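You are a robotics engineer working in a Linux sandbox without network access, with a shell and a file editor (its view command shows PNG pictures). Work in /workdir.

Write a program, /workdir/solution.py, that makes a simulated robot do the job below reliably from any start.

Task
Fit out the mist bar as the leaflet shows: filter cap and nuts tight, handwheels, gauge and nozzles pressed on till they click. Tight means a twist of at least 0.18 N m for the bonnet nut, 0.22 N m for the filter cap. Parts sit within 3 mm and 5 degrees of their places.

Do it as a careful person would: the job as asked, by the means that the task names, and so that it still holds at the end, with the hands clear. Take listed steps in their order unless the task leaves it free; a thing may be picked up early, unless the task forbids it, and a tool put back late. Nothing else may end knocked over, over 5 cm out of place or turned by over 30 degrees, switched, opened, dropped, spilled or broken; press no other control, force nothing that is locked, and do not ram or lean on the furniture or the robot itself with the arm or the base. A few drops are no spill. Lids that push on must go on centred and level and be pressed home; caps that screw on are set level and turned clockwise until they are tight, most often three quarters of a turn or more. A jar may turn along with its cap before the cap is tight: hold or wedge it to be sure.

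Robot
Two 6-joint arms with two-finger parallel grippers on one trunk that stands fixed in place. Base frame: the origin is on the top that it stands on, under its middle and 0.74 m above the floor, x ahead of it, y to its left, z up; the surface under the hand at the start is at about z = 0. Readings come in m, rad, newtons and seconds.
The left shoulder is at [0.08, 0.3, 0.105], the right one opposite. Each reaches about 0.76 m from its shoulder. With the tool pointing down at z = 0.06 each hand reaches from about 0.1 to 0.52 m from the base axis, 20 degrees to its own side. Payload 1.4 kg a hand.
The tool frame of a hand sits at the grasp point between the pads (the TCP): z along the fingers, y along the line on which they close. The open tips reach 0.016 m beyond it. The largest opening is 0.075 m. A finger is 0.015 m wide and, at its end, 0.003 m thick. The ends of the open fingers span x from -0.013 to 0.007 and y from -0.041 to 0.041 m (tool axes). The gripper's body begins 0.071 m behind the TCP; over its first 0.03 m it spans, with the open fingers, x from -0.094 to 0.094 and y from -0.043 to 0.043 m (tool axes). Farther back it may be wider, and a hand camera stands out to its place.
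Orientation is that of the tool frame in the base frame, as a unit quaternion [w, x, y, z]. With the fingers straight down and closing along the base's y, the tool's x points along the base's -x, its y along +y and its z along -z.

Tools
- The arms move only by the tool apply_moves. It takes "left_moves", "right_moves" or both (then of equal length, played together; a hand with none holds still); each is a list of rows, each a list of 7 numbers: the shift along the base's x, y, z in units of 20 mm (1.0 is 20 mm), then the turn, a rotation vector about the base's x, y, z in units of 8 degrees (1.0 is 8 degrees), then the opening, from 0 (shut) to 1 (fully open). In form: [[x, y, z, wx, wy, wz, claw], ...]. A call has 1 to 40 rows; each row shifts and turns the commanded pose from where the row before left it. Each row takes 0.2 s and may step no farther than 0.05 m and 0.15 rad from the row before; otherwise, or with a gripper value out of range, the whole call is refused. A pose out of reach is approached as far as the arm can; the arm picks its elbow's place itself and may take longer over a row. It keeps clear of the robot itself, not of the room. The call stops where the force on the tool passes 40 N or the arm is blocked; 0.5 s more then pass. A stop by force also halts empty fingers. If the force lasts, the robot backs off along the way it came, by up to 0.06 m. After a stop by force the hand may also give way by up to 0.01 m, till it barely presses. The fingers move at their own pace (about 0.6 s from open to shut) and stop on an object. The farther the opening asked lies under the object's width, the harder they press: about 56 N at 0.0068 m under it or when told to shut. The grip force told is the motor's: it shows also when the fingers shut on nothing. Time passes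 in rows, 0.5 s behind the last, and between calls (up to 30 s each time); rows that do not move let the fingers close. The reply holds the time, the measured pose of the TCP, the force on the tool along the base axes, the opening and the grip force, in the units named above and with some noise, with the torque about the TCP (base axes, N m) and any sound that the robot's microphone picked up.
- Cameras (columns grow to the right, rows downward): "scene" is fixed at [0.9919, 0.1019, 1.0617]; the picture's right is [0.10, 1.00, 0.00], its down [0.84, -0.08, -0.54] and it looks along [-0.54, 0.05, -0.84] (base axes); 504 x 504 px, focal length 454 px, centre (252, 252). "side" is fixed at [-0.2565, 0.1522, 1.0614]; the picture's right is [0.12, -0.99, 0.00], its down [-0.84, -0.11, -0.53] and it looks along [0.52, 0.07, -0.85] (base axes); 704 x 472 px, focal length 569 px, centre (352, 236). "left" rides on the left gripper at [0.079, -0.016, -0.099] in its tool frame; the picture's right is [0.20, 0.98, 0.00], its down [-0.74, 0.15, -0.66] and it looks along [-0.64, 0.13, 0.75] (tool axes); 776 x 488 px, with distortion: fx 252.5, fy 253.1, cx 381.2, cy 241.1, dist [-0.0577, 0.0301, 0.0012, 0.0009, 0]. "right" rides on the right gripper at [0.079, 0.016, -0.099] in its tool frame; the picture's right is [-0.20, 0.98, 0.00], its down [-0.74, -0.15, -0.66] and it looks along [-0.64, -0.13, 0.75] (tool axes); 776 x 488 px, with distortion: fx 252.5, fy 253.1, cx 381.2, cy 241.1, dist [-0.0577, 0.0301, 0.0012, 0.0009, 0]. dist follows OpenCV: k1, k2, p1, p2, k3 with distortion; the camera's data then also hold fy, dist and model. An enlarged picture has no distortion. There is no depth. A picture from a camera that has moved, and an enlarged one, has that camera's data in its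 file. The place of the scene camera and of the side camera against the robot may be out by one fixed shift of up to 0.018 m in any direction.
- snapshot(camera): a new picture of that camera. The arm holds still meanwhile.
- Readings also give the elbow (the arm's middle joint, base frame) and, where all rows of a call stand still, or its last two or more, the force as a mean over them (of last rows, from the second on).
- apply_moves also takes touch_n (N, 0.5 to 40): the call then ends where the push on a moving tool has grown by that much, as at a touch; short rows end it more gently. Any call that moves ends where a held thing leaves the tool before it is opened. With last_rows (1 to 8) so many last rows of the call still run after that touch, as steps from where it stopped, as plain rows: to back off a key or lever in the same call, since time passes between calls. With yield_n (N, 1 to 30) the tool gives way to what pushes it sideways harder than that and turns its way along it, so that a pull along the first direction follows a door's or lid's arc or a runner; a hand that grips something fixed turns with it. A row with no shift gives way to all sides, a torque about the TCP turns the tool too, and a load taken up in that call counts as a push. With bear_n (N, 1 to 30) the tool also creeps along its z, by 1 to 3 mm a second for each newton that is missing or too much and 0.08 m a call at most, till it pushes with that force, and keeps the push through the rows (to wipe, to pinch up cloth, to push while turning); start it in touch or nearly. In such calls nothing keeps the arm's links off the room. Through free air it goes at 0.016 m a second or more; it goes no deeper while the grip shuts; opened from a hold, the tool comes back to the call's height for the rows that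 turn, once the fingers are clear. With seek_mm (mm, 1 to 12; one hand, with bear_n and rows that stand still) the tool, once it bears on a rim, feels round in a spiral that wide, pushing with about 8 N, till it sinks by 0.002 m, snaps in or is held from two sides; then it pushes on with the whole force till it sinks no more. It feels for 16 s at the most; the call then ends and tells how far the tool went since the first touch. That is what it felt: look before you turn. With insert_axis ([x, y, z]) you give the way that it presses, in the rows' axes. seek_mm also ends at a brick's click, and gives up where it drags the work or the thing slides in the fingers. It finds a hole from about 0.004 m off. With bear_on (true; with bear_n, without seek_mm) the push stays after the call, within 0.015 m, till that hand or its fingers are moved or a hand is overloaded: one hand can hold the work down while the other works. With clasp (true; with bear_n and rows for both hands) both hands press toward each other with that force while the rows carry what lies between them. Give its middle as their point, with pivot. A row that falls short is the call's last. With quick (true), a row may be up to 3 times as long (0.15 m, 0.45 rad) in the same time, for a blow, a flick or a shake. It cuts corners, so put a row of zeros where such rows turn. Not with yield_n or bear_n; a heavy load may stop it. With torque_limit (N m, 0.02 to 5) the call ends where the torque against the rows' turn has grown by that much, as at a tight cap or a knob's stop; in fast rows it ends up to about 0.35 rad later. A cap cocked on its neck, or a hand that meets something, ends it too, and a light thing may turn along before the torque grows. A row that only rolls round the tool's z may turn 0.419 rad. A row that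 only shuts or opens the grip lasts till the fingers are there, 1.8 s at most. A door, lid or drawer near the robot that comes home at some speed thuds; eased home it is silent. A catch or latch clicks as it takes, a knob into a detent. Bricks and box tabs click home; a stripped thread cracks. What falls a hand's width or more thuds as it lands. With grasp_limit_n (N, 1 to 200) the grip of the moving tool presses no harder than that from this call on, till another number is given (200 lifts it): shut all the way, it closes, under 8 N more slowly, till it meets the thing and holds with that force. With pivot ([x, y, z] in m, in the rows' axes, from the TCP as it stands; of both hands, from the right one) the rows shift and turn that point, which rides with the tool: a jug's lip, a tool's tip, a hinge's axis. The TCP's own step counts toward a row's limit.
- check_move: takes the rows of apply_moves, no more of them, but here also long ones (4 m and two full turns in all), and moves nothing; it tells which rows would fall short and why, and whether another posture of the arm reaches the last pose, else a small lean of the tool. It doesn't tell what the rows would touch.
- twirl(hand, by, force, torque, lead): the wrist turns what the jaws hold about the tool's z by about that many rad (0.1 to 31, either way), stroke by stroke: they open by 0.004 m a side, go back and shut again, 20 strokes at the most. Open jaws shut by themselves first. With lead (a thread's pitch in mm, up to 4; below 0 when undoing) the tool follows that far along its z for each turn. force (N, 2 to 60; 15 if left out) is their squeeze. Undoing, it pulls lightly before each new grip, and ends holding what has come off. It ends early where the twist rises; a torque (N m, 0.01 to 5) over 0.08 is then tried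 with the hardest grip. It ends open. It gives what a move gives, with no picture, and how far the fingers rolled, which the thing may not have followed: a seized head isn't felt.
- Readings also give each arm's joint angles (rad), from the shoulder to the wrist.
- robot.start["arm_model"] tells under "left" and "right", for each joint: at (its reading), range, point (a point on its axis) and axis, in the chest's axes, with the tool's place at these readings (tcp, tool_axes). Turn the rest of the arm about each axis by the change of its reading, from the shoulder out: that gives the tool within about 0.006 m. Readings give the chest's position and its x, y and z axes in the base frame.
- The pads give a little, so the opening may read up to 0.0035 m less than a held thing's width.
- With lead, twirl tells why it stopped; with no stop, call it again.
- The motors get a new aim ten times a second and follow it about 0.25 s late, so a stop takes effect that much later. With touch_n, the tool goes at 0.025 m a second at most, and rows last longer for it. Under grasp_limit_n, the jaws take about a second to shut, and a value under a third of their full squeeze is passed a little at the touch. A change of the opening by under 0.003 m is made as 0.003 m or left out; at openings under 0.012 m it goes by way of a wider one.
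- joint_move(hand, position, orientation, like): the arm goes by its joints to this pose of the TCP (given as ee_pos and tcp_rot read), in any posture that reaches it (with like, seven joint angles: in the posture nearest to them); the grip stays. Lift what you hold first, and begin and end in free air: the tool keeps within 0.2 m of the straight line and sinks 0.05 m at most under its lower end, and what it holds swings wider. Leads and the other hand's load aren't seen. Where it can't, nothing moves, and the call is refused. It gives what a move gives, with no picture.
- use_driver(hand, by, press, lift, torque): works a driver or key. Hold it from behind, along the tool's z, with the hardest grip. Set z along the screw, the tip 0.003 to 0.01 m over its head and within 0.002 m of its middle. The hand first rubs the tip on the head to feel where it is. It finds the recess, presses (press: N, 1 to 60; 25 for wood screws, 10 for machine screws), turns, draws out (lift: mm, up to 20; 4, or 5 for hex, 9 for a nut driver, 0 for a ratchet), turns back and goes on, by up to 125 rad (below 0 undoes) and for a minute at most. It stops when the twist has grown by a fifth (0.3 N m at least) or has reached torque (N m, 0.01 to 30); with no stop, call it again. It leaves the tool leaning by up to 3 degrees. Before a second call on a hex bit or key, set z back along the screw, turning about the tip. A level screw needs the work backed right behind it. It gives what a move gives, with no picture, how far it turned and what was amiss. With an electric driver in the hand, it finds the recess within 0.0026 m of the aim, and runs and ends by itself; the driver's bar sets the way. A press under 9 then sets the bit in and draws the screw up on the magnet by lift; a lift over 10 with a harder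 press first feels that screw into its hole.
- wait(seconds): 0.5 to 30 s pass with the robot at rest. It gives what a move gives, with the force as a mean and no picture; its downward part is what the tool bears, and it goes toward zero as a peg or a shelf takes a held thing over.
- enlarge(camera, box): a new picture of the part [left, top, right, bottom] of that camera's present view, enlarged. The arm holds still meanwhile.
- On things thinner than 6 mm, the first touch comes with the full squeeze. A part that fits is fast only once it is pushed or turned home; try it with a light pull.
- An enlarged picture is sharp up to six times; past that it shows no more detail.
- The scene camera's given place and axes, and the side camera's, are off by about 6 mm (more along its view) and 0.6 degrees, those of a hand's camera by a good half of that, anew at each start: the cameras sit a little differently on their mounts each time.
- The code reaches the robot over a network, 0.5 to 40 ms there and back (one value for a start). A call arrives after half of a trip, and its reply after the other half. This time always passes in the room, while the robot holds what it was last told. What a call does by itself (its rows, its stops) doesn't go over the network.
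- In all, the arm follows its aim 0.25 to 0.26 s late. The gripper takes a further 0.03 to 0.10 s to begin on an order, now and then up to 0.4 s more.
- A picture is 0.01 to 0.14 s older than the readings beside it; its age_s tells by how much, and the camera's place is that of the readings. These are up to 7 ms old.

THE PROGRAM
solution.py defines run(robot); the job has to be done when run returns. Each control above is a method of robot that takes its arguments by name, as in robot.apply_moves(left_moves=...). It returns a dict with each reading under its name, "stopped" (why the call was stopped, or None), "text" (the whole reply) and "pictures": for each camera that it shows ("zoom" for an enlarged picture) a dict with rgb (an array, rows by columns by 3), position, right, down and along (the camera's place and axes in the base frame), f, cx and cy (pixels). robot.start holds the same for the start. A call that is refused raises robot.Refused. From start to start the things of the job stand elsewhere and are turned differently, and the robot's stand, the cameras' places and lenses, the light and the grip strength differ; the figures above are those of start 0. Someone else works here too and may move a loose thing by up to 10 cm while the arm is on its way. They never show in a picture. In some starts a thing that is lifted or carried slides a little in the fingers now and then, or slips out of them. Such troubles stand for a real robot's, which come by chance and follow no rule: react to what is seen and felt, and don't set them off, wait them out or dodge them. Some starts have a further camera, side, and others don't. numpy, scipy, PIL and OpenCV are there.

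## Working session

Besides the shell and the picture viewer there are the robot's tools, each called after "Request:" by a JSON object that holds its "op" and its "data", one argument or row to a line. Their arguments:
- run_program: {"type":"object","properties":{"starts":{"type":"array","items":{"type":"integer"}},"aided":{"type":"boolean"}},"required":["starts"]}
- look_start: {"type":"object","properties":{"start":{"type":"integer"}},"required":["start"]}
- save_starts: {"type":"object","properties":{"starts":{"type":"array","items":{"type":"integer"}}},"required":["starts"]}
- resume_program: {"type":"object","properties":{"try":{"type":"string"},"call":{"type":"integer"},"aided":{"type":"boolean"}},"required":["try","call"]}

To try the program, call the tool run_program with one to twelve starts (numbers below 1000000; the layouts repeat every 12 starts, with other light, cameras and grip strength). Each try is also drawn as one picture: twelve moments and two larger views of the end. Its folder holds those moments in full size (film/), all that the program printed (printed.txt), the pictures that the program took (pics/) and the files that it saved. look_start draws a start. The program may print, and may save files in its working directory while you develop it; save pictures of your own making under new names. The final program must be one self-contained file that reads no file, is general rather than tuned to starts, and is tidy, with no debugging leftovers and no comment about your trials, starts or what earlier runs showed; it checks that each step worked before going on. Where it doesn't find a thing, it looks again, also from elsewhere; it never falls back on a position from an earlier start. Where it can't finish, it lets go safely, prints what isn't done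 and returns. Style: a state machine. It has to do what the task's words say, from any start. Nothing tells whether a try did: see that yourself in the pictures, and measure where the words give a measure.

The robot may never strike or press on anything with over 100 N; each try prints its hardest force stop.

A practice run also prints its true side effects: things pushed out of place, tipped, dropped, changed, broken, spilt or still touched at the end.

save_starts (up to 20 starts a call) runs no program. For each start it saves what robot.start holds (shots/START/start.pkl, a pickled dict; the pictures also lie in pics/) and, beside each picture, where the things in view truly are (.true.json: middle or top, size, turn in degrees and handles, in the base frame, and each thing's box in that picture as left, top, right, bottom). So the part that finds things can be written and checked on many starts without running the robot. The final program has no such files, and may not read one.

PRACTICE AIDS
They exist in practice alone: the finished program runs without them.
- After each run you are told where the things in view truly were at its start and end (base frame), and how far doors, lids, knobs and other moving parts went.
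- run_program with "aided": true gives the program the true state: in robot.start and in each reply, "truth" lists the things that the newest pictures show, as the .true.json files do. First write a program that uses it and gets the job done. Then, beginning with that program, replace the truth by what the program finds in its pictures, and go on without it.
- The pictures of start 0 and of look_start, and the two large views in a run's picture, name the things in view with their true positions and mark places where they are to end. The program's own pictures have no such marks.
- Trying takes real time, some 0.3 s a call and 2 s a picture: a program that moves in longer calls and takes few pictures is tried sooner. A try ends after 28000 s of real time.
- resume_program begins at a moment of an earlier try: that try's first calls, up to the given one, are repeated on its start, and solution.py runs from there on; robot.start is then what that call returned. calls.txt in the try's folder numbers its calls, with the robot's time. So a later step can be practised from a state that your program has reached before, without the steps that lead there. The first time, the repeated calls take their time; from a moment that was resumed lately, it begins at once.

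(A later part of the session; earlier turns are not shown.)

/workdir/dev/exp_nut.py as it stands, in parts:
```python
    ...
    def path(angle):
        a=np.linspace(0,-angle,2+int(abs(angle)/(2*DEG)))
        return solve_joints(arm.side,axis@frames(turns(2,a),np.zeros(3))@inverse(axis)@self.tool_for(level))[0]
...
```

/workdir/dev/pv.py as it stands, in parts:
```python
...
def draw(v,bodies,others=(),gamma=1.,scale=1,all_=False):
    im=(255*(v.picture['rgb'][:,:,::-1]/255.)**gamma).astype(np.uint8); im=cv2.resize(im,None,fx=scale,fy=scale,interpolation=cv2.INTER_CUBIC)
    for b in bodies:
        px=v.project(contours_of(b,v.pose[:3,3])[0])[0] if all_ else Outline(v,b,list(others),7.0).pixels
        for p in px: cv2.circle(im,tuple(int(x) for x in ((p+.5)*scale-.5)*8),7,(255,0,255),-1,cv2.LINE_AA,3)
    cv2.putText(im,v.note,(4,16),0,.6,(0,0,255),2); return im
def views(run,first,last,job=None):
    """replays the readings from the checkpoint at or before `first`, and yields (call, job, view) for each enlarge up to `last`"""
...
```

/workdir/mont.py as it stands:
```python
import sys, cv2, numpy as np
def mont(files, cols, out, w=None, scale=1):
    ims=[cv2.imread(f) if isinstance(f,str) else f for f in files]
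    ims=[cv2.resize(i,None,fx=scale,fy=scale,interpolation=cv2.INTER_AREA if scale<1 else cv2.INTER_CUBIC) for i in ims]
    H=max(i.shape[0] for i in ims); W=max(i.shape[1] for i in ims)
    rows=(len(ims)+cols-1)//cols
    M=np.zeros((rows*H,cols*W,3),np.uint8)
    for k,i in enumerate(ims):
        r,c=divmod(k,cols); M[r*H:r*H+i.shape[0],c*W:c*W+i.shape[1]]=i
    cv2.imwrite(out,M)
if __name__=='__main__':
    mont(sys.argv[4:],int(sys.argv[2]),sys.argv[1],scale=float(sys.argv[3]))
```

View /workdir/v/m.png

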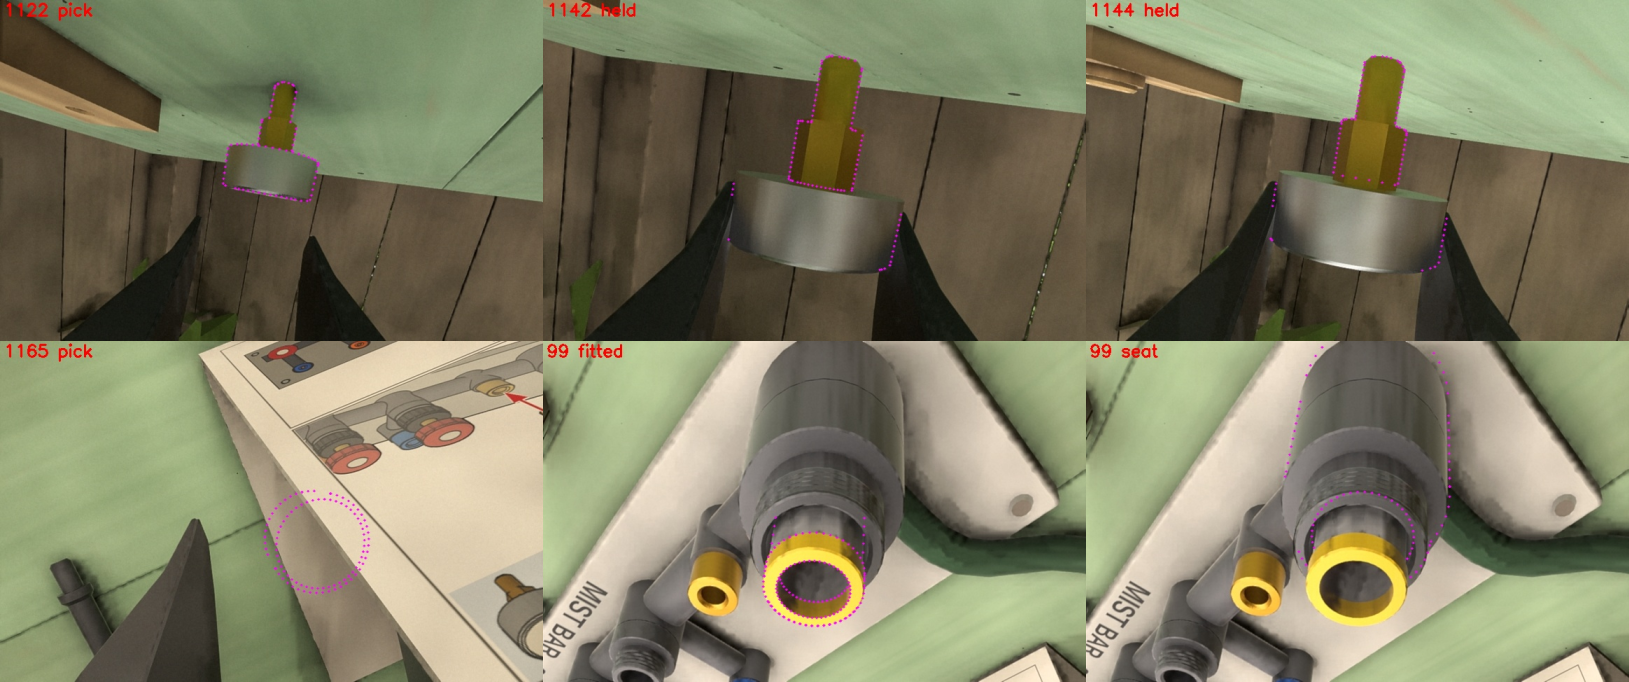

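```bash
cd /workdir; python - <<'EOF'
import cv2,glob,sys
sys.path.insert(0,'/workdir')
from mont import mont
fs=sorted(glob.glob('runs/048_start48/pics/*.png'))
import os
sel=[f for f in fs if 1140<=int(os.path.basename(f).split('_')[0])<=1170]
print(sel)
ims=[cv2.putText(cv2.resize(cv2.imread(f),(543,341),interpolation=cv2.INTER_AREA),os.path.basename(f),(5,20),0,0.6,(0,0,255),2) for f in sel[:6]]
mont(ims,3,'v/m.png')
EOF
cat runs/048_start48/calls.txt | sed -n 1142,1163p | cut -c1-150; sed -n 1310,1420p runs/048_start48/log.txt | grep -a -E "MOVE|NOT|no move|GIVE" | cut -c1-170 | uniq -f2 | head -20
```

```text
['runs/048_start48/pics/1143_zoom.png', 'runs/048_start48/pics/1153_zoom.png', 'runs/048_start48/pics/1156_zoom.png', 'runs/048_start48/pics/1157_zoom.png']
1142 2300.2 s enlarge
1143 2305.1 s apply_moves
1144 2305.2 s enlarge
1145 2308.9 s apply_moves
1146 2309.9 s apply_moves
1147 2310.8 s apply_moves
1148 2311.9 s apply_moves
1149 2312.8 s apply_moves
1150 2313.8 s apply_moves
1151 2314.5 s apply_moves
1152 2315.4 s apply_moves
1153 2316.8 s apply_moves
1154 2319.3 s apply_moves
1155 2319.4 s enlarge
1156 2319.8 s enlarge
1157 2324.6 s apply_moves
1158 2324.6 s enlarge
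1159 2325.0 s enlarge
1160 2325.2 s enlarge
1161 2338.8 s apply_moves
1162 2339.6 s joint_move
1163 2340.7 s apply_moves
1165 t2348 MOVE gauge [427.8 -244. 23.4] right tilt 60 h [0. 0. 36.1] skew 0 cost 9.39 table [222.3 182.5 0. ]
1170 t2365 NOT THERE
1175 t2379 MOVE gauge [427.8 -244. 23.4] right tilt 60 h [0. 0. 36.1] skew 0 cost 11.4 table [275.3 164.7 0. ]
1179 t2397 NOT THERE
1184 t2406 no move for gauge []
1232 t2503 GIVE UP ['gauge']
1232 t2503 MOVE blue nozzle [189.8 44.2 9.1] left tilt -60 h [0. 0. 65.3] skew 0 cost 4.32 table [133.8 94.2 0. ]
```

View /workdir/v/m.png

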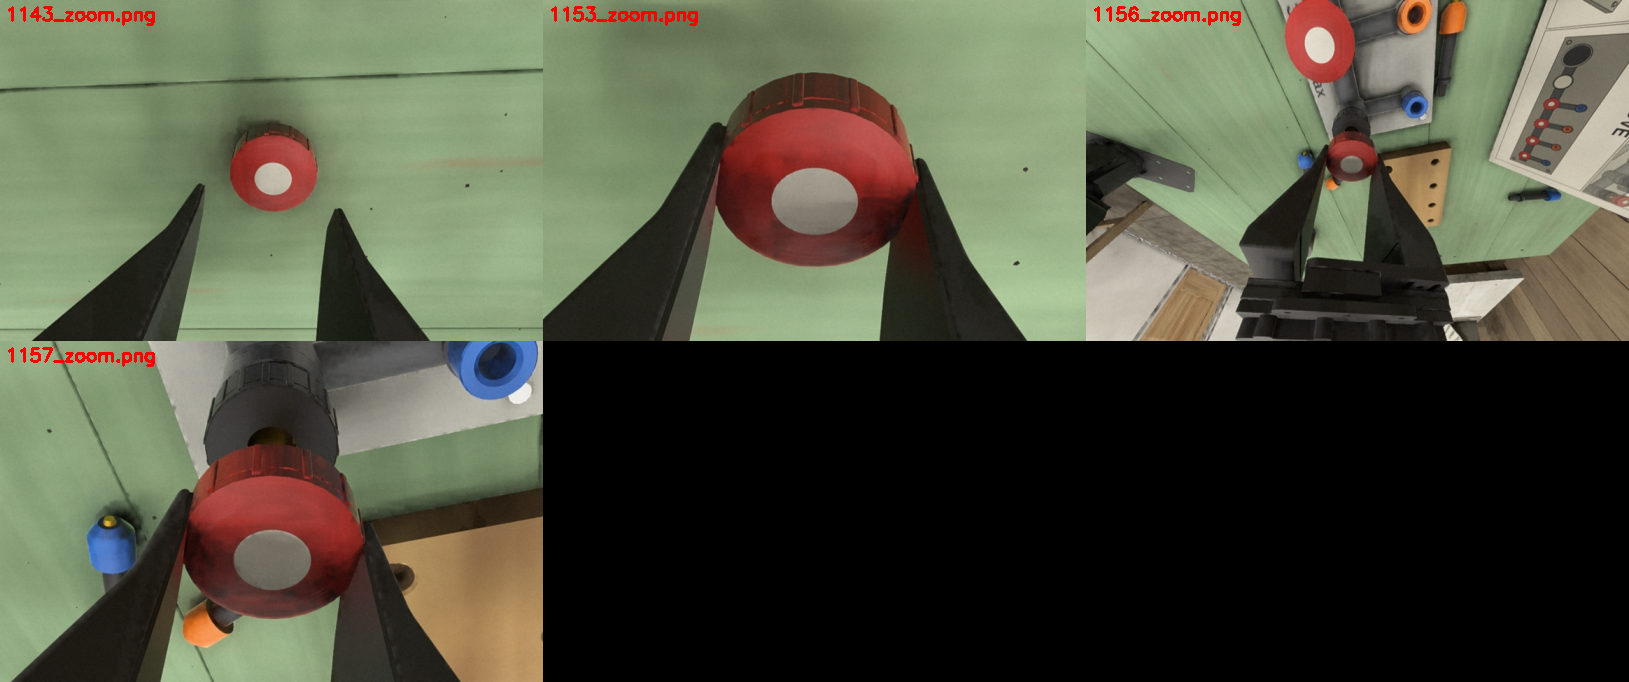

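```bash
cd /workdir; cat src/h_find.py
```

```text
# ---------------------------------------------------------------- what is where

CELLS = np.array(list(itertools.product(np.arange(-0.6, 0.72, 0.025), np.arange(-0.37, 0.31, 0.025), [0.01])))


class Thing:
    """A loose thing, where it was last seen, and how far off that may be."""

    def __init__(self, kind, pose, sightings=0):
        self.kind, self.solids, self.pose = kind, kind.solids, pose
        self.blur, self.sightings, self.absences = 0.01, sightings, 0
        self.level = self.middle[2]

    @property
    def middle(self):
        return carry(self.pose, self.kind.middle)

    @property
    def lying(self):
        return abs(self.pose[2, 2]) < 0.7

    @property
    def askew(self):
        return angle_between(self.righted()[:3, 2], self.pose[:3, 2]) > 2.5 * DEG

    def righted(self):
        """Its pose, tilted about its middle to the nearest of the ways in which it rests on a level top."""
        axis = self.pose[:3, 2]
        rest = min(self.kind.rests, key=lambda rest: abs(rest[2, 2] - axis[2]))
        turn = turn_onto(axis, np.r_[axis[:2] / (norm(axis[:2]) + 1e-9) * rest[0, 2], rest[2, 2]])
        return frame(turn, self.middle) @ shifted(self.pose, -self.middle)


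class Scene:
    """The arms, the bar with what has been fitted to it, and the loose things."""

    def __init__(self, robot):
        self.calibration = Calibration()
        self.arms = [Arm(robot, side, self.calibration) for side in SIDES]
        self.loose, self.fitted, self.astray = [], [], set()
        self.unseen = np.ones(len(CELLS))
        self.floor = 0.1

    @property
    def bar(self):
        return self.calibration.bar()

    def all_of(self, kind):
        return [thing for thing in self.loose if thing.kind is kind]

    def spare(self, kind):
        """How many more of a kind are known than there should be."""
        return sum(thing.kind is kind for thing in self.loose + self.fitted) - kind.count

    def other(self, arm):
        return self.arms[arm is self.arms[0]]

    def look(self, arm, points=None, margin=0.01, closest=6, slip=None):
        """A picture from a hand. `slip` is how far the arm's readings are known to be off in this posture."""
        view = arm.look(points, margin, closest)
        view.other_joints = self.other(arm).joints
        if slip is not None:
            view.pose, view.slip = inverse(slip) @ view.pose, slip
        return view

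    def robot_in(self, view):
        """The robot's own bodies as they stood when a picture was taken."""
        arm, other = view.arm, self.other(view.arm)
        tool = view.pose @ inverse(arm.camera_in_tool())
        bodies = [Body(fingers(view.gap) + PALM, tool), Body(STAND, np.eye(4))]
        for side, joints in ((arm.side, arm.true(view.reading)), (other.side, view.other_joints)):
            links = link_poses(side, joints)
            bodies += [Body(ARM_FOOT, frame(None, shoulder(side) * [1, 1, 0]))] + [Body(solids, links[i]) for i, solids in LIMBS]
        bodies.append(Body(fingers(OPEN) + PALM + WRIST, links[-1]))
        return bodies + ([Body(arm.held.solids, tool @ arm.held.in_tool)] if arm.held else [])

    def fixed(self, bar):
        return [Body(BAR + HOSE + WALL, bar)] + [Body(thing.solids, bar @ thing.pose) for thing in self.fitted]

    def see_fingers(self, view):
        """Learns the camera's mount from the fingers in a picture."""
        def seen(state):
            return view.pose @ inverse(view.arm.camera_in_tool(state))

        def guess(pose, reach):
            line, doubt = unit(pose[:3, 3] - view.pose[:3, 3]), doubt_about(view.pose, pose, 4 * MM, 6 * MM)
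            fits = [Fit(view, Body(solids, shifted(pose, line * by * reach)), palm, doubt, reach) for by in (0, -0.35, 0.35, -0.7, 0.7)]
            return max(fits, key=lambda fit: fit.match).pose

        solids, palm = fingers(view.gap), [Body(PALM, seen(None))]
        return self.calibration.learn(view, solids, seen, palm, doubt_of(0.3 * MM, 0.25 * DEG), guess, 0.56)

    def spot_bar(self, views):
        """Finds the bar by its row of coloured sockets."""
        best, found = 0.0, None
        for view in views:
            backdrop = Backdrop(view, self.robot_in(view))
            blue, orange = ([view.on_level(pixel, 0.045)[0] for pixel, _, _ in backdrop.spots(HUES.index(hue), 2.5 * MM)]
                            for hue in ("blue", "orange"))
            for a, b, end in itertools.product(blue, orange, (0, 3)):
                if abs(norm(a - b) - 0.07) < 0.018:
                    along = (b - a) * (1 if end == 0 else -1)
                    pose = frame(rot_z(math.atan2(along[1], along[0])), a * [1, 1, 0]) @ inverse(at_mm(*NOZZLES_AT[end][0]))
                    pose = backdrop.slide(BAR_SKIN, pose, 0.015, 5 * DEG, (0.07, 0.03, 0))
                    (gain,), (agree,), (seen,) = backdrop.rate(BAR_SKIN, pose[None])
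                    if agree > 0.3 and seen > 0.5 and gain * agree > best:
                        best, found = gain * agree, pose
        if found is not None:
            self.calibration.state[:3] = *found[:2, 3], math.atan2(found[1, 0], found[0, 0])
        return found is not None

    def see_bar(self, view):
        """Learns from the bar in a picture, and shifts the view so that it agrees with the bar's pose."""
        def seen(state):
            return view.pose @ inverse(view.arm.camera(view.reading, state)) @ self.calibration.bar(state)

        def guess(pose, reach):
            return pose if reach < 6 * MM else Backdrop(view, others).slide(BAR_SKIN, pose, 3 * reach, 4 * DEG, (0.05, 0.03, 0))

        view.pose = view.arm.camera(view.reading)
        others = self.robot_in(view) + self.fixed(self.bar)[1:] + [Body(HOSE, self.bar)] + self.loose
        noise = doubt_about(view.pose, self.bar, 0.5 * MM, 0.17 * DEG) + doubt_of(0.3 * MM, 0.08 * DEG)
        fit = self.calibration.learn(view, BAR, seen, others, noise, guess)
        view.pose = view.arm.camera(view.reading) if fit is None else self.bar @ inverse(fit.pose) @ view.pose
        view.slip = view.arm.camera(view.reading) @ inverse(view.pose)
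        slopes = self.calibration.slopes(seen)[3:]
        view.waver = 0.002 + (fit is None) * 0.002 + math.sqrt(np.trace(slopes @ self.calibration.doubt @ slopes.T))
        return fit

    def gap_to_props(self, kind, pose):
        """How far a part is from the bar and the other things on which it may lean."""
        props = [Body(BAR + HOSE, self.bar)] + [thing for thing in self.loose if thing.kind in FIXTURES]
        return clearance(placed(pose, part_balls(kind)), [obstacle for prop in props for obstacle in obstacles_of(prop)])

    def measure(self, view, thing, others, sag=0.0):
        """Fits a resting thing to a view: as lying level or, where it may lean on something and that fits better, as tilted.
        Unless the camera's height is in doubt by some sag, it is slid along the line of sight to what it rests on."""
        kind, sight = thing.kind, thing.middle - view.pose[:3, 3]
        down, reach = (not sag) * sight / max(-sight[2], 0.5 * norm(sight)), 2 * MM + 3 * norm(sight) / view.f
        if kind in FIXTURES:
            doubt = doubt_of([0.01, 0.01, MM], np.array([0.3, 0.3, 6]) * DEG)
        else:
            doubt = doubt_of([5 * MM, 5 * MM, sag or MM], np.array([0.4, 0.4, 10 if thing.lying else 0.4]) * DEG)
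        level = shifted(thing.righted(), (-UP if sag else down) * (thing.middle[2] - thing.level))
        fit = Fit(view, Body(thing.solids, level), others, doubt, reach, thing.righted())
        fit.pose = shifted(fit.pose, down * (carry(fit.pose, kind.middle)[2] - thing.level))
        if kind in PARTS and (thing.askew or thing.lying and self.gap_to_props(kind, thing.pose) < 3 * MM + sag):
            leaning = Fit(view, thing, others, doubt_of(np.array([5, 5, 4]) * MM, np.array([8, 8, 10]) * DEG), reach)
            if leaning.match > fit.match + 0.07:
                fit, lowest = leaning, carry(leaning.pose, kind.skin.points)[:, 2].min()
                fit.pose = shifted(fit.pose, down * lowest * (lowest < 9 * MM))
        sound = fit.match > 0.4 and fit.points > 6
        if sound:
            thing.pose, thing.blur = fit.pose, blur_at(view, thing)
        return fit.match * sound

    def find_again(self, view, thing):
        """Measures a thing from near, about where it is expected, level or else propped up, and tells whether it is there.
        What it seems to lie too high or too low is put down to the arm, and the view is shifted by that."""
        kind, before = thing.kind, thing.pose
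        others = self.robot_in(view) + self.fixed(self.bar) + self.beside(thing)
        backdrop, best, middle = Backdrop(view, others), (0.8, before, thing.blur), frame(None, thing.middle)
        turn = 6 * DEG * thing.lying

        def guesses():
            yield before, 1.45
            yield backdrop.slide(kind.skin, before, 0.012, turn, kind.middle), 1.35
            for tilt in (0.3 * DEG, 12 * DEG):
                for pose in backdrop.likely(kind.skin, before, doubt_about(middle, before, [0.01, 0.01, 0.005], [tilt, tilt, turn + tilt])):
                    yield pose, 1.25
            yield backdrop.slide(kind.skin, before, 0.035, 2 * turn, kind.middle), 0

        for thing.pose, enough in guesses():
            match = self.measure(view, thing, others, 4 * MM) and self.measure(view, thing, others, 4 * MM)
            _, (agree,), (seen,) = backdrop.rate(kind.skin, thing.pose[None])
            note('again', kind.name, enough, match, agree, (thing.pose - before)[:3, 3] * 1e3)  #D
            credible = seen > 0.3 and (match or abs(thing.middle[2] - middle[2, 3]) < MM)
            score = (max(match, 0.15) + agree - 0.2 * thing.askew * (not thing.lying)) * bool(credible)
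            best = max(best, (score, thing.pose, thing.blur), key=lambda found: found[0])
            if best[0] > enough:
                break
        found, thing.pose, thing.blur = best[0] > 0.8, *best[1:]
        lowest = carry(thing.pose, kind.skin.points)[:, 2].min()
        rise = np.clip(-lowest * (lowest < 9 * MM) if thing.askew else thing.level - thing.middle[2], -0.012, 0.012) * UP
        thing.pose, view.pose, view.slip = shifted(thing.pose, rise), shifted(view.pose, rise), view.slip @ frame(None, -rise)
        thing.sightings += found
        return found

    def miss(self, place, reach=0.13):
        """Notes that something may lie unseen near a place."""
        self.unseen[np.linalg.norm(carry(self.bar, CELLS)[:, :2] - place[:2], axis=1) < reach] = 4

    def see_seat(self, view, seat):
        """Shifts a view so that it agrees with the post of a seat and with what stands on it. Tells whether that worked."""
        def here(pose):
            return norm(pose[:2, 3] - seat.pose[:2, 3]) < 5 * MM and pose[2, 2] > 0.9

        solids = [solid for solid in BAR if isinstance(solid, Lathe) and here(solid.pose)]
        others = [Body([solid for solid in BAR + HOSE + WALL if solid not in solids], self.bar)] + self.robot_in(view) + self.loose
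        others += [Body(thing.solids, self.bar @ thing.pose) for thing in self.fitted if not here(thing.pose)]
        solids += [thing.solids[0].moved(thing.pose) for thing in self.fitted if here(thing.pose)]
        mouth = self.bar @ shifted(seat.pose, (seat.entry - seat.home) * UP)
        fit = Fit(view, Body(solids, self.bar), others, doubt_about(mouth, self.bar, 1.2 * MM, 0.3 * DEG), 4 * MM)
        note('seat', round(fit.match, 2), round(fit.points), (carry(inverse(mouth) @ fit.pose @ inverse(self.bar), mouth[:3, 3])) * 1e3)  #D
        shot(view, 'seat', [Body(solids, fit.pose)], others)  #D
        if fit.match > 0.35 and fit.points > 15:
            view.pose = self.bar @ inverse(fit.pose) @ view.pose
            view.slip = view.arm.camera(view.reading) @ inverse(view.pose)
        return fit.match > 0.35 and fit.points > 15

    def see_held(self, view, slant):
        """Fits the held part, which may be out of line with the pads by about a slant, to a view. Tells whether that worked,
        or else whether its hues plainly show it to be where it was."""
        arm, held = view.arm, view.arm.held
        tool = view.pose @ inverse(arm.camera_in_tool())
        others = self.robot_in(view)[:-1] + self.fixed(self.bar) + self.loose
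        pose, pinch = tool @ held.in_tool, tool @ frame(None, (0, 0, 0.009))
        fits = [Fit(view, Body(held.solids, pose), others, doubt_about(pinch, pose, np.array([1.5, 0.5, 1.5]) * MM, np.array([1, 4, 1]) * DEG), 3 * MM)]
        plain = False
        if fits[0].match < 0.6:
            backdrop, doubt = Backdrop(view, others), doubt_about(pinch, pose, np.array([6, 0.7, 6]) * MM, [slant, 14 * DEG, slant])
            fits += [Fit(view, Body(held.solids, pose), others, doubt, 4 * MM, guess) for guess in backdrop.likely(held.kind.skin, pose, doubt)]
            agrees = backdrop.rate(held.kind.skin, np.array([fit.pose for fit in fits] + [pose]))[1]
            for fit, agree in zip(fits, agrees):
                fit.match *= agrees.max() < 0.75 or agree > agrees.max() - 0.15
            plain = agrees[-1] > 0.9
        fit = max(fits, key=lambda fit: (fit.match + 0.1 * (fit is fits[0])) * fit.points ** 0.3)
        note('held', fits.index(fit) + 1, round(fit.match, 2), round(fit.points), step_between(held.in_tool, inverse(tool) @ fit.pose) * 1e3, plain)  #D
        shot(view, 'held', [Body(held.solids, fit.pose)], others)  #D
        sound = fit.match > 0.45 and fit.points > 15
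        if sound:
            held.in_tool = inverse(tool) @ fit.pose
        return sound or plain

    def see_fitted(self, view, thing):
        """Measures a part that has been let go on its seat. Tells whether it is there."""
        others = self.robot_in(view) + self.fixed(self.bar)
        fits, guesses = [], [(shifted(thing.pose, higher * MM * UP), 1 + higher / 2) for higher in (0, 6, 14)]
        if thing.kind is RING:
            guesses[1:] = [(thing.pose @ frame(rot_z(spin)) @ frame(rot_x(18 * DEG), (0, -1.3 * MM, 0.011)), 6) for spin in SPINS[::3]]
        for pose, tilt in guesses:
            fits.append(Fit(view, Body(thing.solids, pose), others, doubt_of(np.array([0.8, 0.8, 4]) * MM, tilt * DEG), 4 * MM))
            note('fitted', tilt, fits[-1].match, fits[-1].points, step_between(thing.pose, fits[-1].pose) * 1e3)  #D
            if fits[-1].match > 0.7:
                break
        fit = max(fits, key=lambda fit: fit.match * fit.points ** 0.3)
        shot(view, 'fitted', [Body(thing.solids, fit.pose)], others)  #D
        if fit.match > 0.45 and fit.points > 12:
            thing.pose = fit.pose
        return thing.pose is fit.pose

    def notice(self, view, groups=(FIXTURES, PARTS), sure=None):
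        """Follows up the known loose things in a picture, but for one that is sure, and looks for new ones."""
        fixed = self.robot_in(view) + self.fixed(self.bar)
        backdrop = Backdrop(view, fixed)
        for kinds in groups:
            known = [thing for thing in self.loose if thing.kind in kinds]
            for thing in sorted(known, key=lambda thing: norm(thing.middle - view.pose[:3, 3])):
                if thing is sure or self.follow_up(backdrop, thing, fixed):
                    backdrop.add(thing, thing.kind)
                else:
                    self.loose.remove(thing)
                    self.miss(thing.middle, 0.13 * (thing.sightings > 1))
            for hue in dict.fromkeys(kind.hue for kind in kinds):
                self.discover(backdrop, [kind for kind in kinds if kind.hue == hue], fixed)
        for twins in itertools.combinations(list(self.loose), 2):
            if twins[0].kind is twins[1].kind and norm(twins[0].middle - twins[1].middle) < 8 * MM and set(twins) <= set(self.loose):
                self.loose.remove(twins[twins[1] is not sure])
        for rack, ring in itertools.product(self.all_of(SMALL_RACK), self.all_of(RING)):
            if carry(inverse(rack.pose), ring.middle)[0] < 0 and ring.pose[2, 3] > 0.9 * PEG_STEP:
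                rack.pose = rack.pose @ frame(rot_z(math.pi))
        if PARTS in groups:
            self.cover(backdrop)

    def cover(self, backdrop):
        """Notes which places of the table a picture has shown."""
        view, cells = backdrop.view, carry(self.bar, CELLS)
        sight = sight_of(view, cells, view.zoom)
        pixels = np.where(sight[:, None] > 0, view.project(cells)[0], 0).astype(int) // backdrop.GRAIN
        bare = backdrop.paint[pixels[:, 1], pixels[:, 0]] == PAINT["table"]
        near = np.linalg.norm(cells - view.pose[:3, 3], axis=1) < backdrop.far[pixels[:, 1], pixels[:, 0]] + 0.03
        self.unseen *= 1 - sight * np.where(bare, 0.9, np.where(near, 0.7, 0.15))
        view.open_cells = (sight > 0) & bare

    def beside(self, thing):
        return [other for other in self.loose if other is not thing and norm(other.middle - thing.middle) < other.kind.reach + thing.kind.reach + 0.08]

    def follow_up(self, backdrop, thing, fixed):
        """Tells whether a thing may still be where it was, and takes its pose from this picture if that is the better one."""
        view, kind = backdrop.view, thing.kind
        blur = blur_at(view, thing)
        _, (agree,), (seen,) = backdrop.rate(kind.skin, thing.pose[None])
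        if seen < 0.45 or blur > 0.008:
            return True
        pose = thing.pose
        if agree < 0.8:
            pose = backdrop.slide(kind.skin, pose, 1.5 * (thing.blur + blur), 5 * DEG * (thing.lying or kind in FIXTURES), kind.middle)
            agree = backdrop.rate(kind.skin, pose[None])[1][0]
        if agree < (0.6 if kind in FIXTURES else 0.25):
            proven = thing.sightings > 1
            return seen < 0.7 or blur > max((2.5 - proven) * thing.blur, 0.004) or proven and agree > (0.2 if kind in FIXTURES else -0.1)
        thing.sightings += 1
        if blur < 1.1 * thing.blur and seen > 0.6:
            before, thing.pose = thing.pose, pose
            if not self.measure(view, thing, fixed + self.beside(thing)):
                thing.pose = before
        return True

    def discover(self, backdrop, kinds, fixed):
        """Tries the kinds of one hue on each spot of that hue that nothing known explains."""
        view, tried = backdrop.view, []
        for _ in range(12):
            spots = [spot for spot in backdrop.spots(kinds[0].hue, 0.3 * min(kind.spot for kind in kinds))
                     if all(norm(spot[0] - pixel) > 4 for pixel in tried) and on_top(self.bar, spot[2])]
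            if not spots:
                return
            pixel, size, place = max(spots, key=lambda spot: spot[1])
            tried.append(pixel)
            guesses = [self.guess(backdrop, kind, rest, level, pixel) for kind in kinds if 0.3 < size / kind.spot < 7
                       for rest, level in self.ways_to_rest(kind, place)]
            for _, thing in sorted(filter(None, guesses), key=lambda guess: -guess[0])[:2]:
                if self.measure(view, thing, fixed + self.beside(thing)) and self.admit(thing):
                    backdrop.add(thing, thing.kind)
                    break

    def level_at(self, place):
        """The height of the table, the plate or the rack under a place."""
        tops = obstacles_of(Body(BAR[:1], self.bar)) + [obstacles_of(rack)[0] for rack in self.loose if rack.kind in RACKS]
        return max([2 * top.half[2] for top in tops if top.distance(np.array([[*place[:2], top.pose[2, 3]]]))[0] < 0], default=0.0)

    def ways_to_rest(self, kind, place):
        """The rests and levels in which a kind is looked for near a place: the unusual ones only if one has gone astray."""
        ways = [(kind.rests[0], PEG_STEP * (kind is RING))]
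        if kind in self.astray or kind in (BLUE, ORANGE):
            ways += [(rest, level) for rest in kind.rests for level in {0.0, self.level_at(place)}][kind is not RING:]
        return ways

    def admit(self, thing):
        """Takes in a new thing unless it would be inside another; of two that clash, one that is missing or seen better stays."""
        def depth_in(body):
            points = carry(thing.pose, thing.kind.skin.points[::3])
            return -min(obstacle.distance(points).min() for obstacle in obstacles_of(body))

        if max(map(depth_in, self.fixed(self.bar))) > 4 * MM + thing.blur:
            return False
        leaflets = [Body(EASEL, leaflet.pose) for leaflet in self.all_of(LEAFLET)]
        if thing.kind in PARTS and any(under(easel, thing.middle) for easel in leaflets):
            return False
        clashes = [other for other in self.beside(thing) if (other.kind in PARTS) == (thing.kind in PARTS) and (
            depth_in(other) > 3 * MM or norm(other.middle - thing.middle) < 0.7 * min(other.kind.reach, thing.kind.reach))]
        rivals = [other for other in clashes if not self.spare(other.kind) > 0 > self.spare(thing.kind)]
        if any(other.blur * (1.2 if other.kind is thing.kind else 0.6) < thing.blur for other in rivals):
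            return any(other.kind is thing.kind for other in clashes)
        self.loose = [other for other in self.loose if other not in clashes] + [thing]
        if thing.kind is LEAFLET:
            self.loose = [other for other in self.loose if other is thing or not under(Body(EASEL, thing.pose), other.middle)]
        return True

    def guess(self, backdrop, kind, rest, level, pixel):
        """The pose in which a kind, resting in one way, best explains a spot, if that is a likely one."""
        view, skin = backdrop.view, kind.skin
        round_ = isinstance(kind, PartKind) and abs(rest[2, 2]) > 0.7
        poses = frames(turns(2, np.arange(0, 360, 360 if round_ else 15) * DEG), [0, 0, level]) @ rest
        keys = np.flatnonzero(LIKENESS[skin.paint, kind.hue] > 0)
        keys = keys[np.linspace(0, len(keys) - 1, 60 if round_ else 16).astype(int)]
        points = skin.points[keys] @ np.swapaxes(poses[:, :3, :3], 1, 2) + poses[:, None, :3, 3]
        shifts = view.on_level(np.tile(pixel, (points[..., 0].size, 1)), points[..., 2].ravel()) - points.reshape(-1, 3)
        poses = frames(np.eye(3), shifts) @ poses.repeat(len(keys), 0)
        pose = poses[np.argmax(backdrop.rate(skin, poses)[0])]
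        pose = backdrop.slide(skin, pose, 0.3 * kind.reach, 0 if round_ else 8 * DEG, kind.middle)
        (gain,), (agree,), (seen,) = backdrop.rate(skin, pose[None])
        thing = Thing(kind, pose)
        if agree < 0.5 or seen < 0.55 or gain < 0.25 * backdrop.area(skin, pose) or blur_at(view, thing) > 0.008:
            return None
        if level not in (0, PEG_STEP) and abs(level - self.level_at(thing.middle)) > 2 * MM:
            return None
        return gain * agree * (1 if rest is kind.rests[0] else 0.85), thing


def on_top(bar, place):
    x, y, _ = carry(inverse(bar), place)
    by_foot = min(clearance(np.r_[place, 0][None], foot_guard(side)) for side in SIDES) < 0.012
    return -0.7 < x < 0.8 and -0.42 < y < 0.33 and place[2] < 0.03 and not by_foot


def under(body, place):
    return obstacles_of(body)[0].distance(place[None])[0] < 0


def blur_at(view, thing):
    """How far off a thing's place may be when it is taken from this view."""
    toward = view.pose[:3, 3] - thing.middle
    return 0.4 * MM + norm(toward) * (0.5 * view.waver + 0.001 + 0.7 / view.f) / max(unit(toward)[2], 0.2) ** 0.7


def sight_of(view, cells, zoom=1.0):
    """How well (0 to 1) a view shows each of some places on the table."""
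    pixels, depth = view.project(cells)
    toward = view.pose[:3, 3] - cells
    return (view.shows(pixels, 20) & (depth > 0.03)) * np.clip(toward[:, 2] / (toward ** 2).sum(1) * zoom ** 0.7 / 2.2, 0, 1) ** 2


def past_fingers(view, points):
    """Which points a whole picture from the hand shows above or beside the fingers."""
    pixels, depth = view.project(points)
    across, down = np.abs(pixels[:, 0] / view.width - 0.5), pixels[:, 1] / view.height
    return view.shows(pixels, 20) & (depth > 0.03) & ((down < 0.4) | (across > 0.3))
```

```bash
cd /workdir; cat dev/pv.py; cat dev/t114.py; ls runs/048_start48/pics | wc -l;  ls runs/048_start48/pics | tail -3
```

```text
"""Views of a run from its pics/ folder and checkpoints: at(run, n) -> job, view (the picture taken at call n)"""
from t23 import *
import json,re,glob
from mont import mont
def job_at(run,n,after=True):
    fs=sorted(glob.glob(f'/workdir/runs/{run}/c*.pkl')); ns=[int(re.search(r'c(\d+)_',f).group(1)) for f in fs]
    k=min(m for m in ns if m>=n) if after else max(m for m in ns if m<=n)
    return ckpt.load([f for f,m in zip(fs,ns) if m==k][0],Fake)[0]
def pic_near(run,pose):
    best=None
    for f in sorted(glob.glob(f'/workdir/runs/{run}/pics/*_zoom.json')):
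        j=json.load(open(f)); d=norm(np.array(j['position'])-pose[:3,3])+.1*norm(np.array(j['along'])-pose[:3,2])
        if best is None or d<best[0]-1e-9: best=(d,f,j)
    return best
def pics_of(run): return sorted(glob.glob(f'/workdir/runs/{run}/pics/*_zoom.png'))
def at(run,n):
    """the checkpoint must be at the same posture as the picture"""
    job=job_at(run,n); arm=job.move.arm; sc=job.scene
    shot_=cv2.resize(cv2.imread(sorted(glob.glob(f'/workdir/runs/{run}/s{n:04d}_*.jpg'))[0]),(97,61),interpolation=cv2.INTER_AREA).astype(float)
    raw=tool_pose(arm.side,arm.read)@arm.mount; c=[]
    for f in pics_of(run):
        j=json.load(open(f[:-3]+'json'))
        if norm(np.array(j['position'])-raw[:3,3])<.04: c.append((np.abs(cv2.resize(cv2.imread(f),(97,61),interpolation=cv2.INTER_AREA)-shot_).mean(),f,j))
    _,f,j=min(c,key=lambda x:x[0]); j['rgb']=cv2.imread(f)[:,:,::-1]
    v=View(j,arm.camera((arm.read,arm.lag))@(inverse(raw)@picture_pose(j) if norm(np.array(j['position'])-raw[:3,3])>.001 else np.eye(4))); v.arm,v.reading,v.gap,v.zoom=arm,(arm.read,arm.lag),arm.gap,j['f']/253; v.other_joints=sc.other(arm).joints; v.note=str(n)
    return job,v
def draw(v,bodies,others=(),gamma=1.,scale=1,all_=False):
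    im=(255*(v.picture['rgb'][:,:,::-1]/255.)**gamma).astype(np.uint8); im=cv2.resize(im,None,fx=scale,fy=scale,interpolation=cv2.INTER_CUBIC)
    for b in bodies:
        px=v.project(contours_of(b,v.pose[:3,3])[0])[0] if all_ else Outline(v,b,list(others),7.0).pixels
        for p in px: cv2.circle(im,tuple(int(x) for x in ((p+.5)*scale-.5)*8),7,(255,0,255),-1,cv2.LINE_AA,3)
    cv2.putText(im,v.note,(4,16),0,.6,(0,0,255),2); return im
def views(run,first,last,job=None):
    """replays the readings from the checkpoint at or before `first`, and yields (call, job, view) for each enlarge up to `last`"""
    fs=sorted(glob.glob(f'/workdir/runs/{run}/c*.pkl')); k,f=max((int(re.search(r'c(\d+)_',f).group(1)),f) for f in fs if int(re.search(r'c(\d+)_',f).group(1))<first or f==fs[0])
    job=job or ckpt.load(f,Fake)[0]; sc=job.scene
    log=pickle.load(open(f'/workdir/runs/{run}/log.pkl','rb'))['log']
    pics=sorted(glob.glob(f'/workdir/runs/{run}/pics/*_zoom.json'),key=lambda f:int(re.search(r'(\d+)_zoom',f).group(1)))
    zooms=[e['n'] for e in log if e['name']=='enlarge']; pics=dict(zip(zooms[::-1],pics[::-1]))
    for e in log:
        if not k<e['n']<=last: continue
        if e['name'] in('apply_moves','joint_move'):
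            side=e['args'].get('hand') or ('left' if 'left_moves' in e['args'] else 'right')
            next(a for a in sc.arms if a.side==side).take(e['r'])
        if e['name']=='enlarge' and e['n']>=first:
            arm=next(a for a in sc.arms if a.side==e['args']['camera']); j=json.load(open(pics[e['n']])); j['rgb']=cv2.imread(pics[e['n']][:-4]+'png')[:,:,::-1].copy()
            v=View(j,arm.camera((arm.read,arm.lag))); box=e['args']['box']
            v.arm,v.reading,v.gap,v.zoom=arm,(arm.read,arm.lag),arm.gap,776/(box[2]-box[0]); v.other_joints=sc.other(arm).joints; v.note=str(e['n'])
            yield e['n'],job,v
"""t114 RUN_start first last key: see_bar + notice on the recorded pictures"""
from pv import *
key=sys.argv[4].split(','); last=None
for n,job,v in views(sys.argv[1],int(sys.argv[2]),int(sys.argv[3])):
    sc=job.scene
    if len(sys.argv)>5: sc.astray|={k for k in PARTS if any(x in k.name for x in key)}
    sc.see_bar(v); sc.notice(v)
    now=[(t.kind.name[:6],(t.middle*1e3).round().astype(int).tolist(),t.sightings,round(t.blur*1e3,1)) for t in sc.loose if any(x in t.kind.name for x in key)]
    if [x[:2] for x in now]!=last: print(n,v.arm.side[0],round(v.zoom,1),now)
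    last=[x[:2] for x in now]
488
943_zoom.png
945_zoom.json
945_zoom.png
```

```bash
cd /workdir; cat > dev/t118.py <<'EOF'
"""t118 RUN_start first last [cols scale]: the raw pictures of these calls"""
from pv import *
ims=[draw(v,[],scale=1) for n,job,v in views(sys.argv[1],int(sys.argv[2]),int(sys.argv[3]))]
s=float(sys.argv[5]) if len(sys.argv)>5 else .7
mont([cv2.resize(i,None,fx=s,fy=s,interpolation=cv2.INTER_AREA) for i in ims],int(sys.argv[4]) if len(sys.argv)>4 else 3,'/workdir/v/m.png')
EOF
cd dev; python t118.py 048_start48 1155 1160 2 0.9; ls ../runs/048_start48/pics | sort -n | awk 'NR%40==1' | tr '\n' ' '
```

```text
000_left.json 039_zoom.json 087_zoom.json 168_zoom.json 291_zoom.json 499_zoom.json 704_zoom.json 1034_zoom.json 1181_zoom.json 1249_zoom.json 1285_zoom.json 1386_zoom.json 1523_zoom.json 
```

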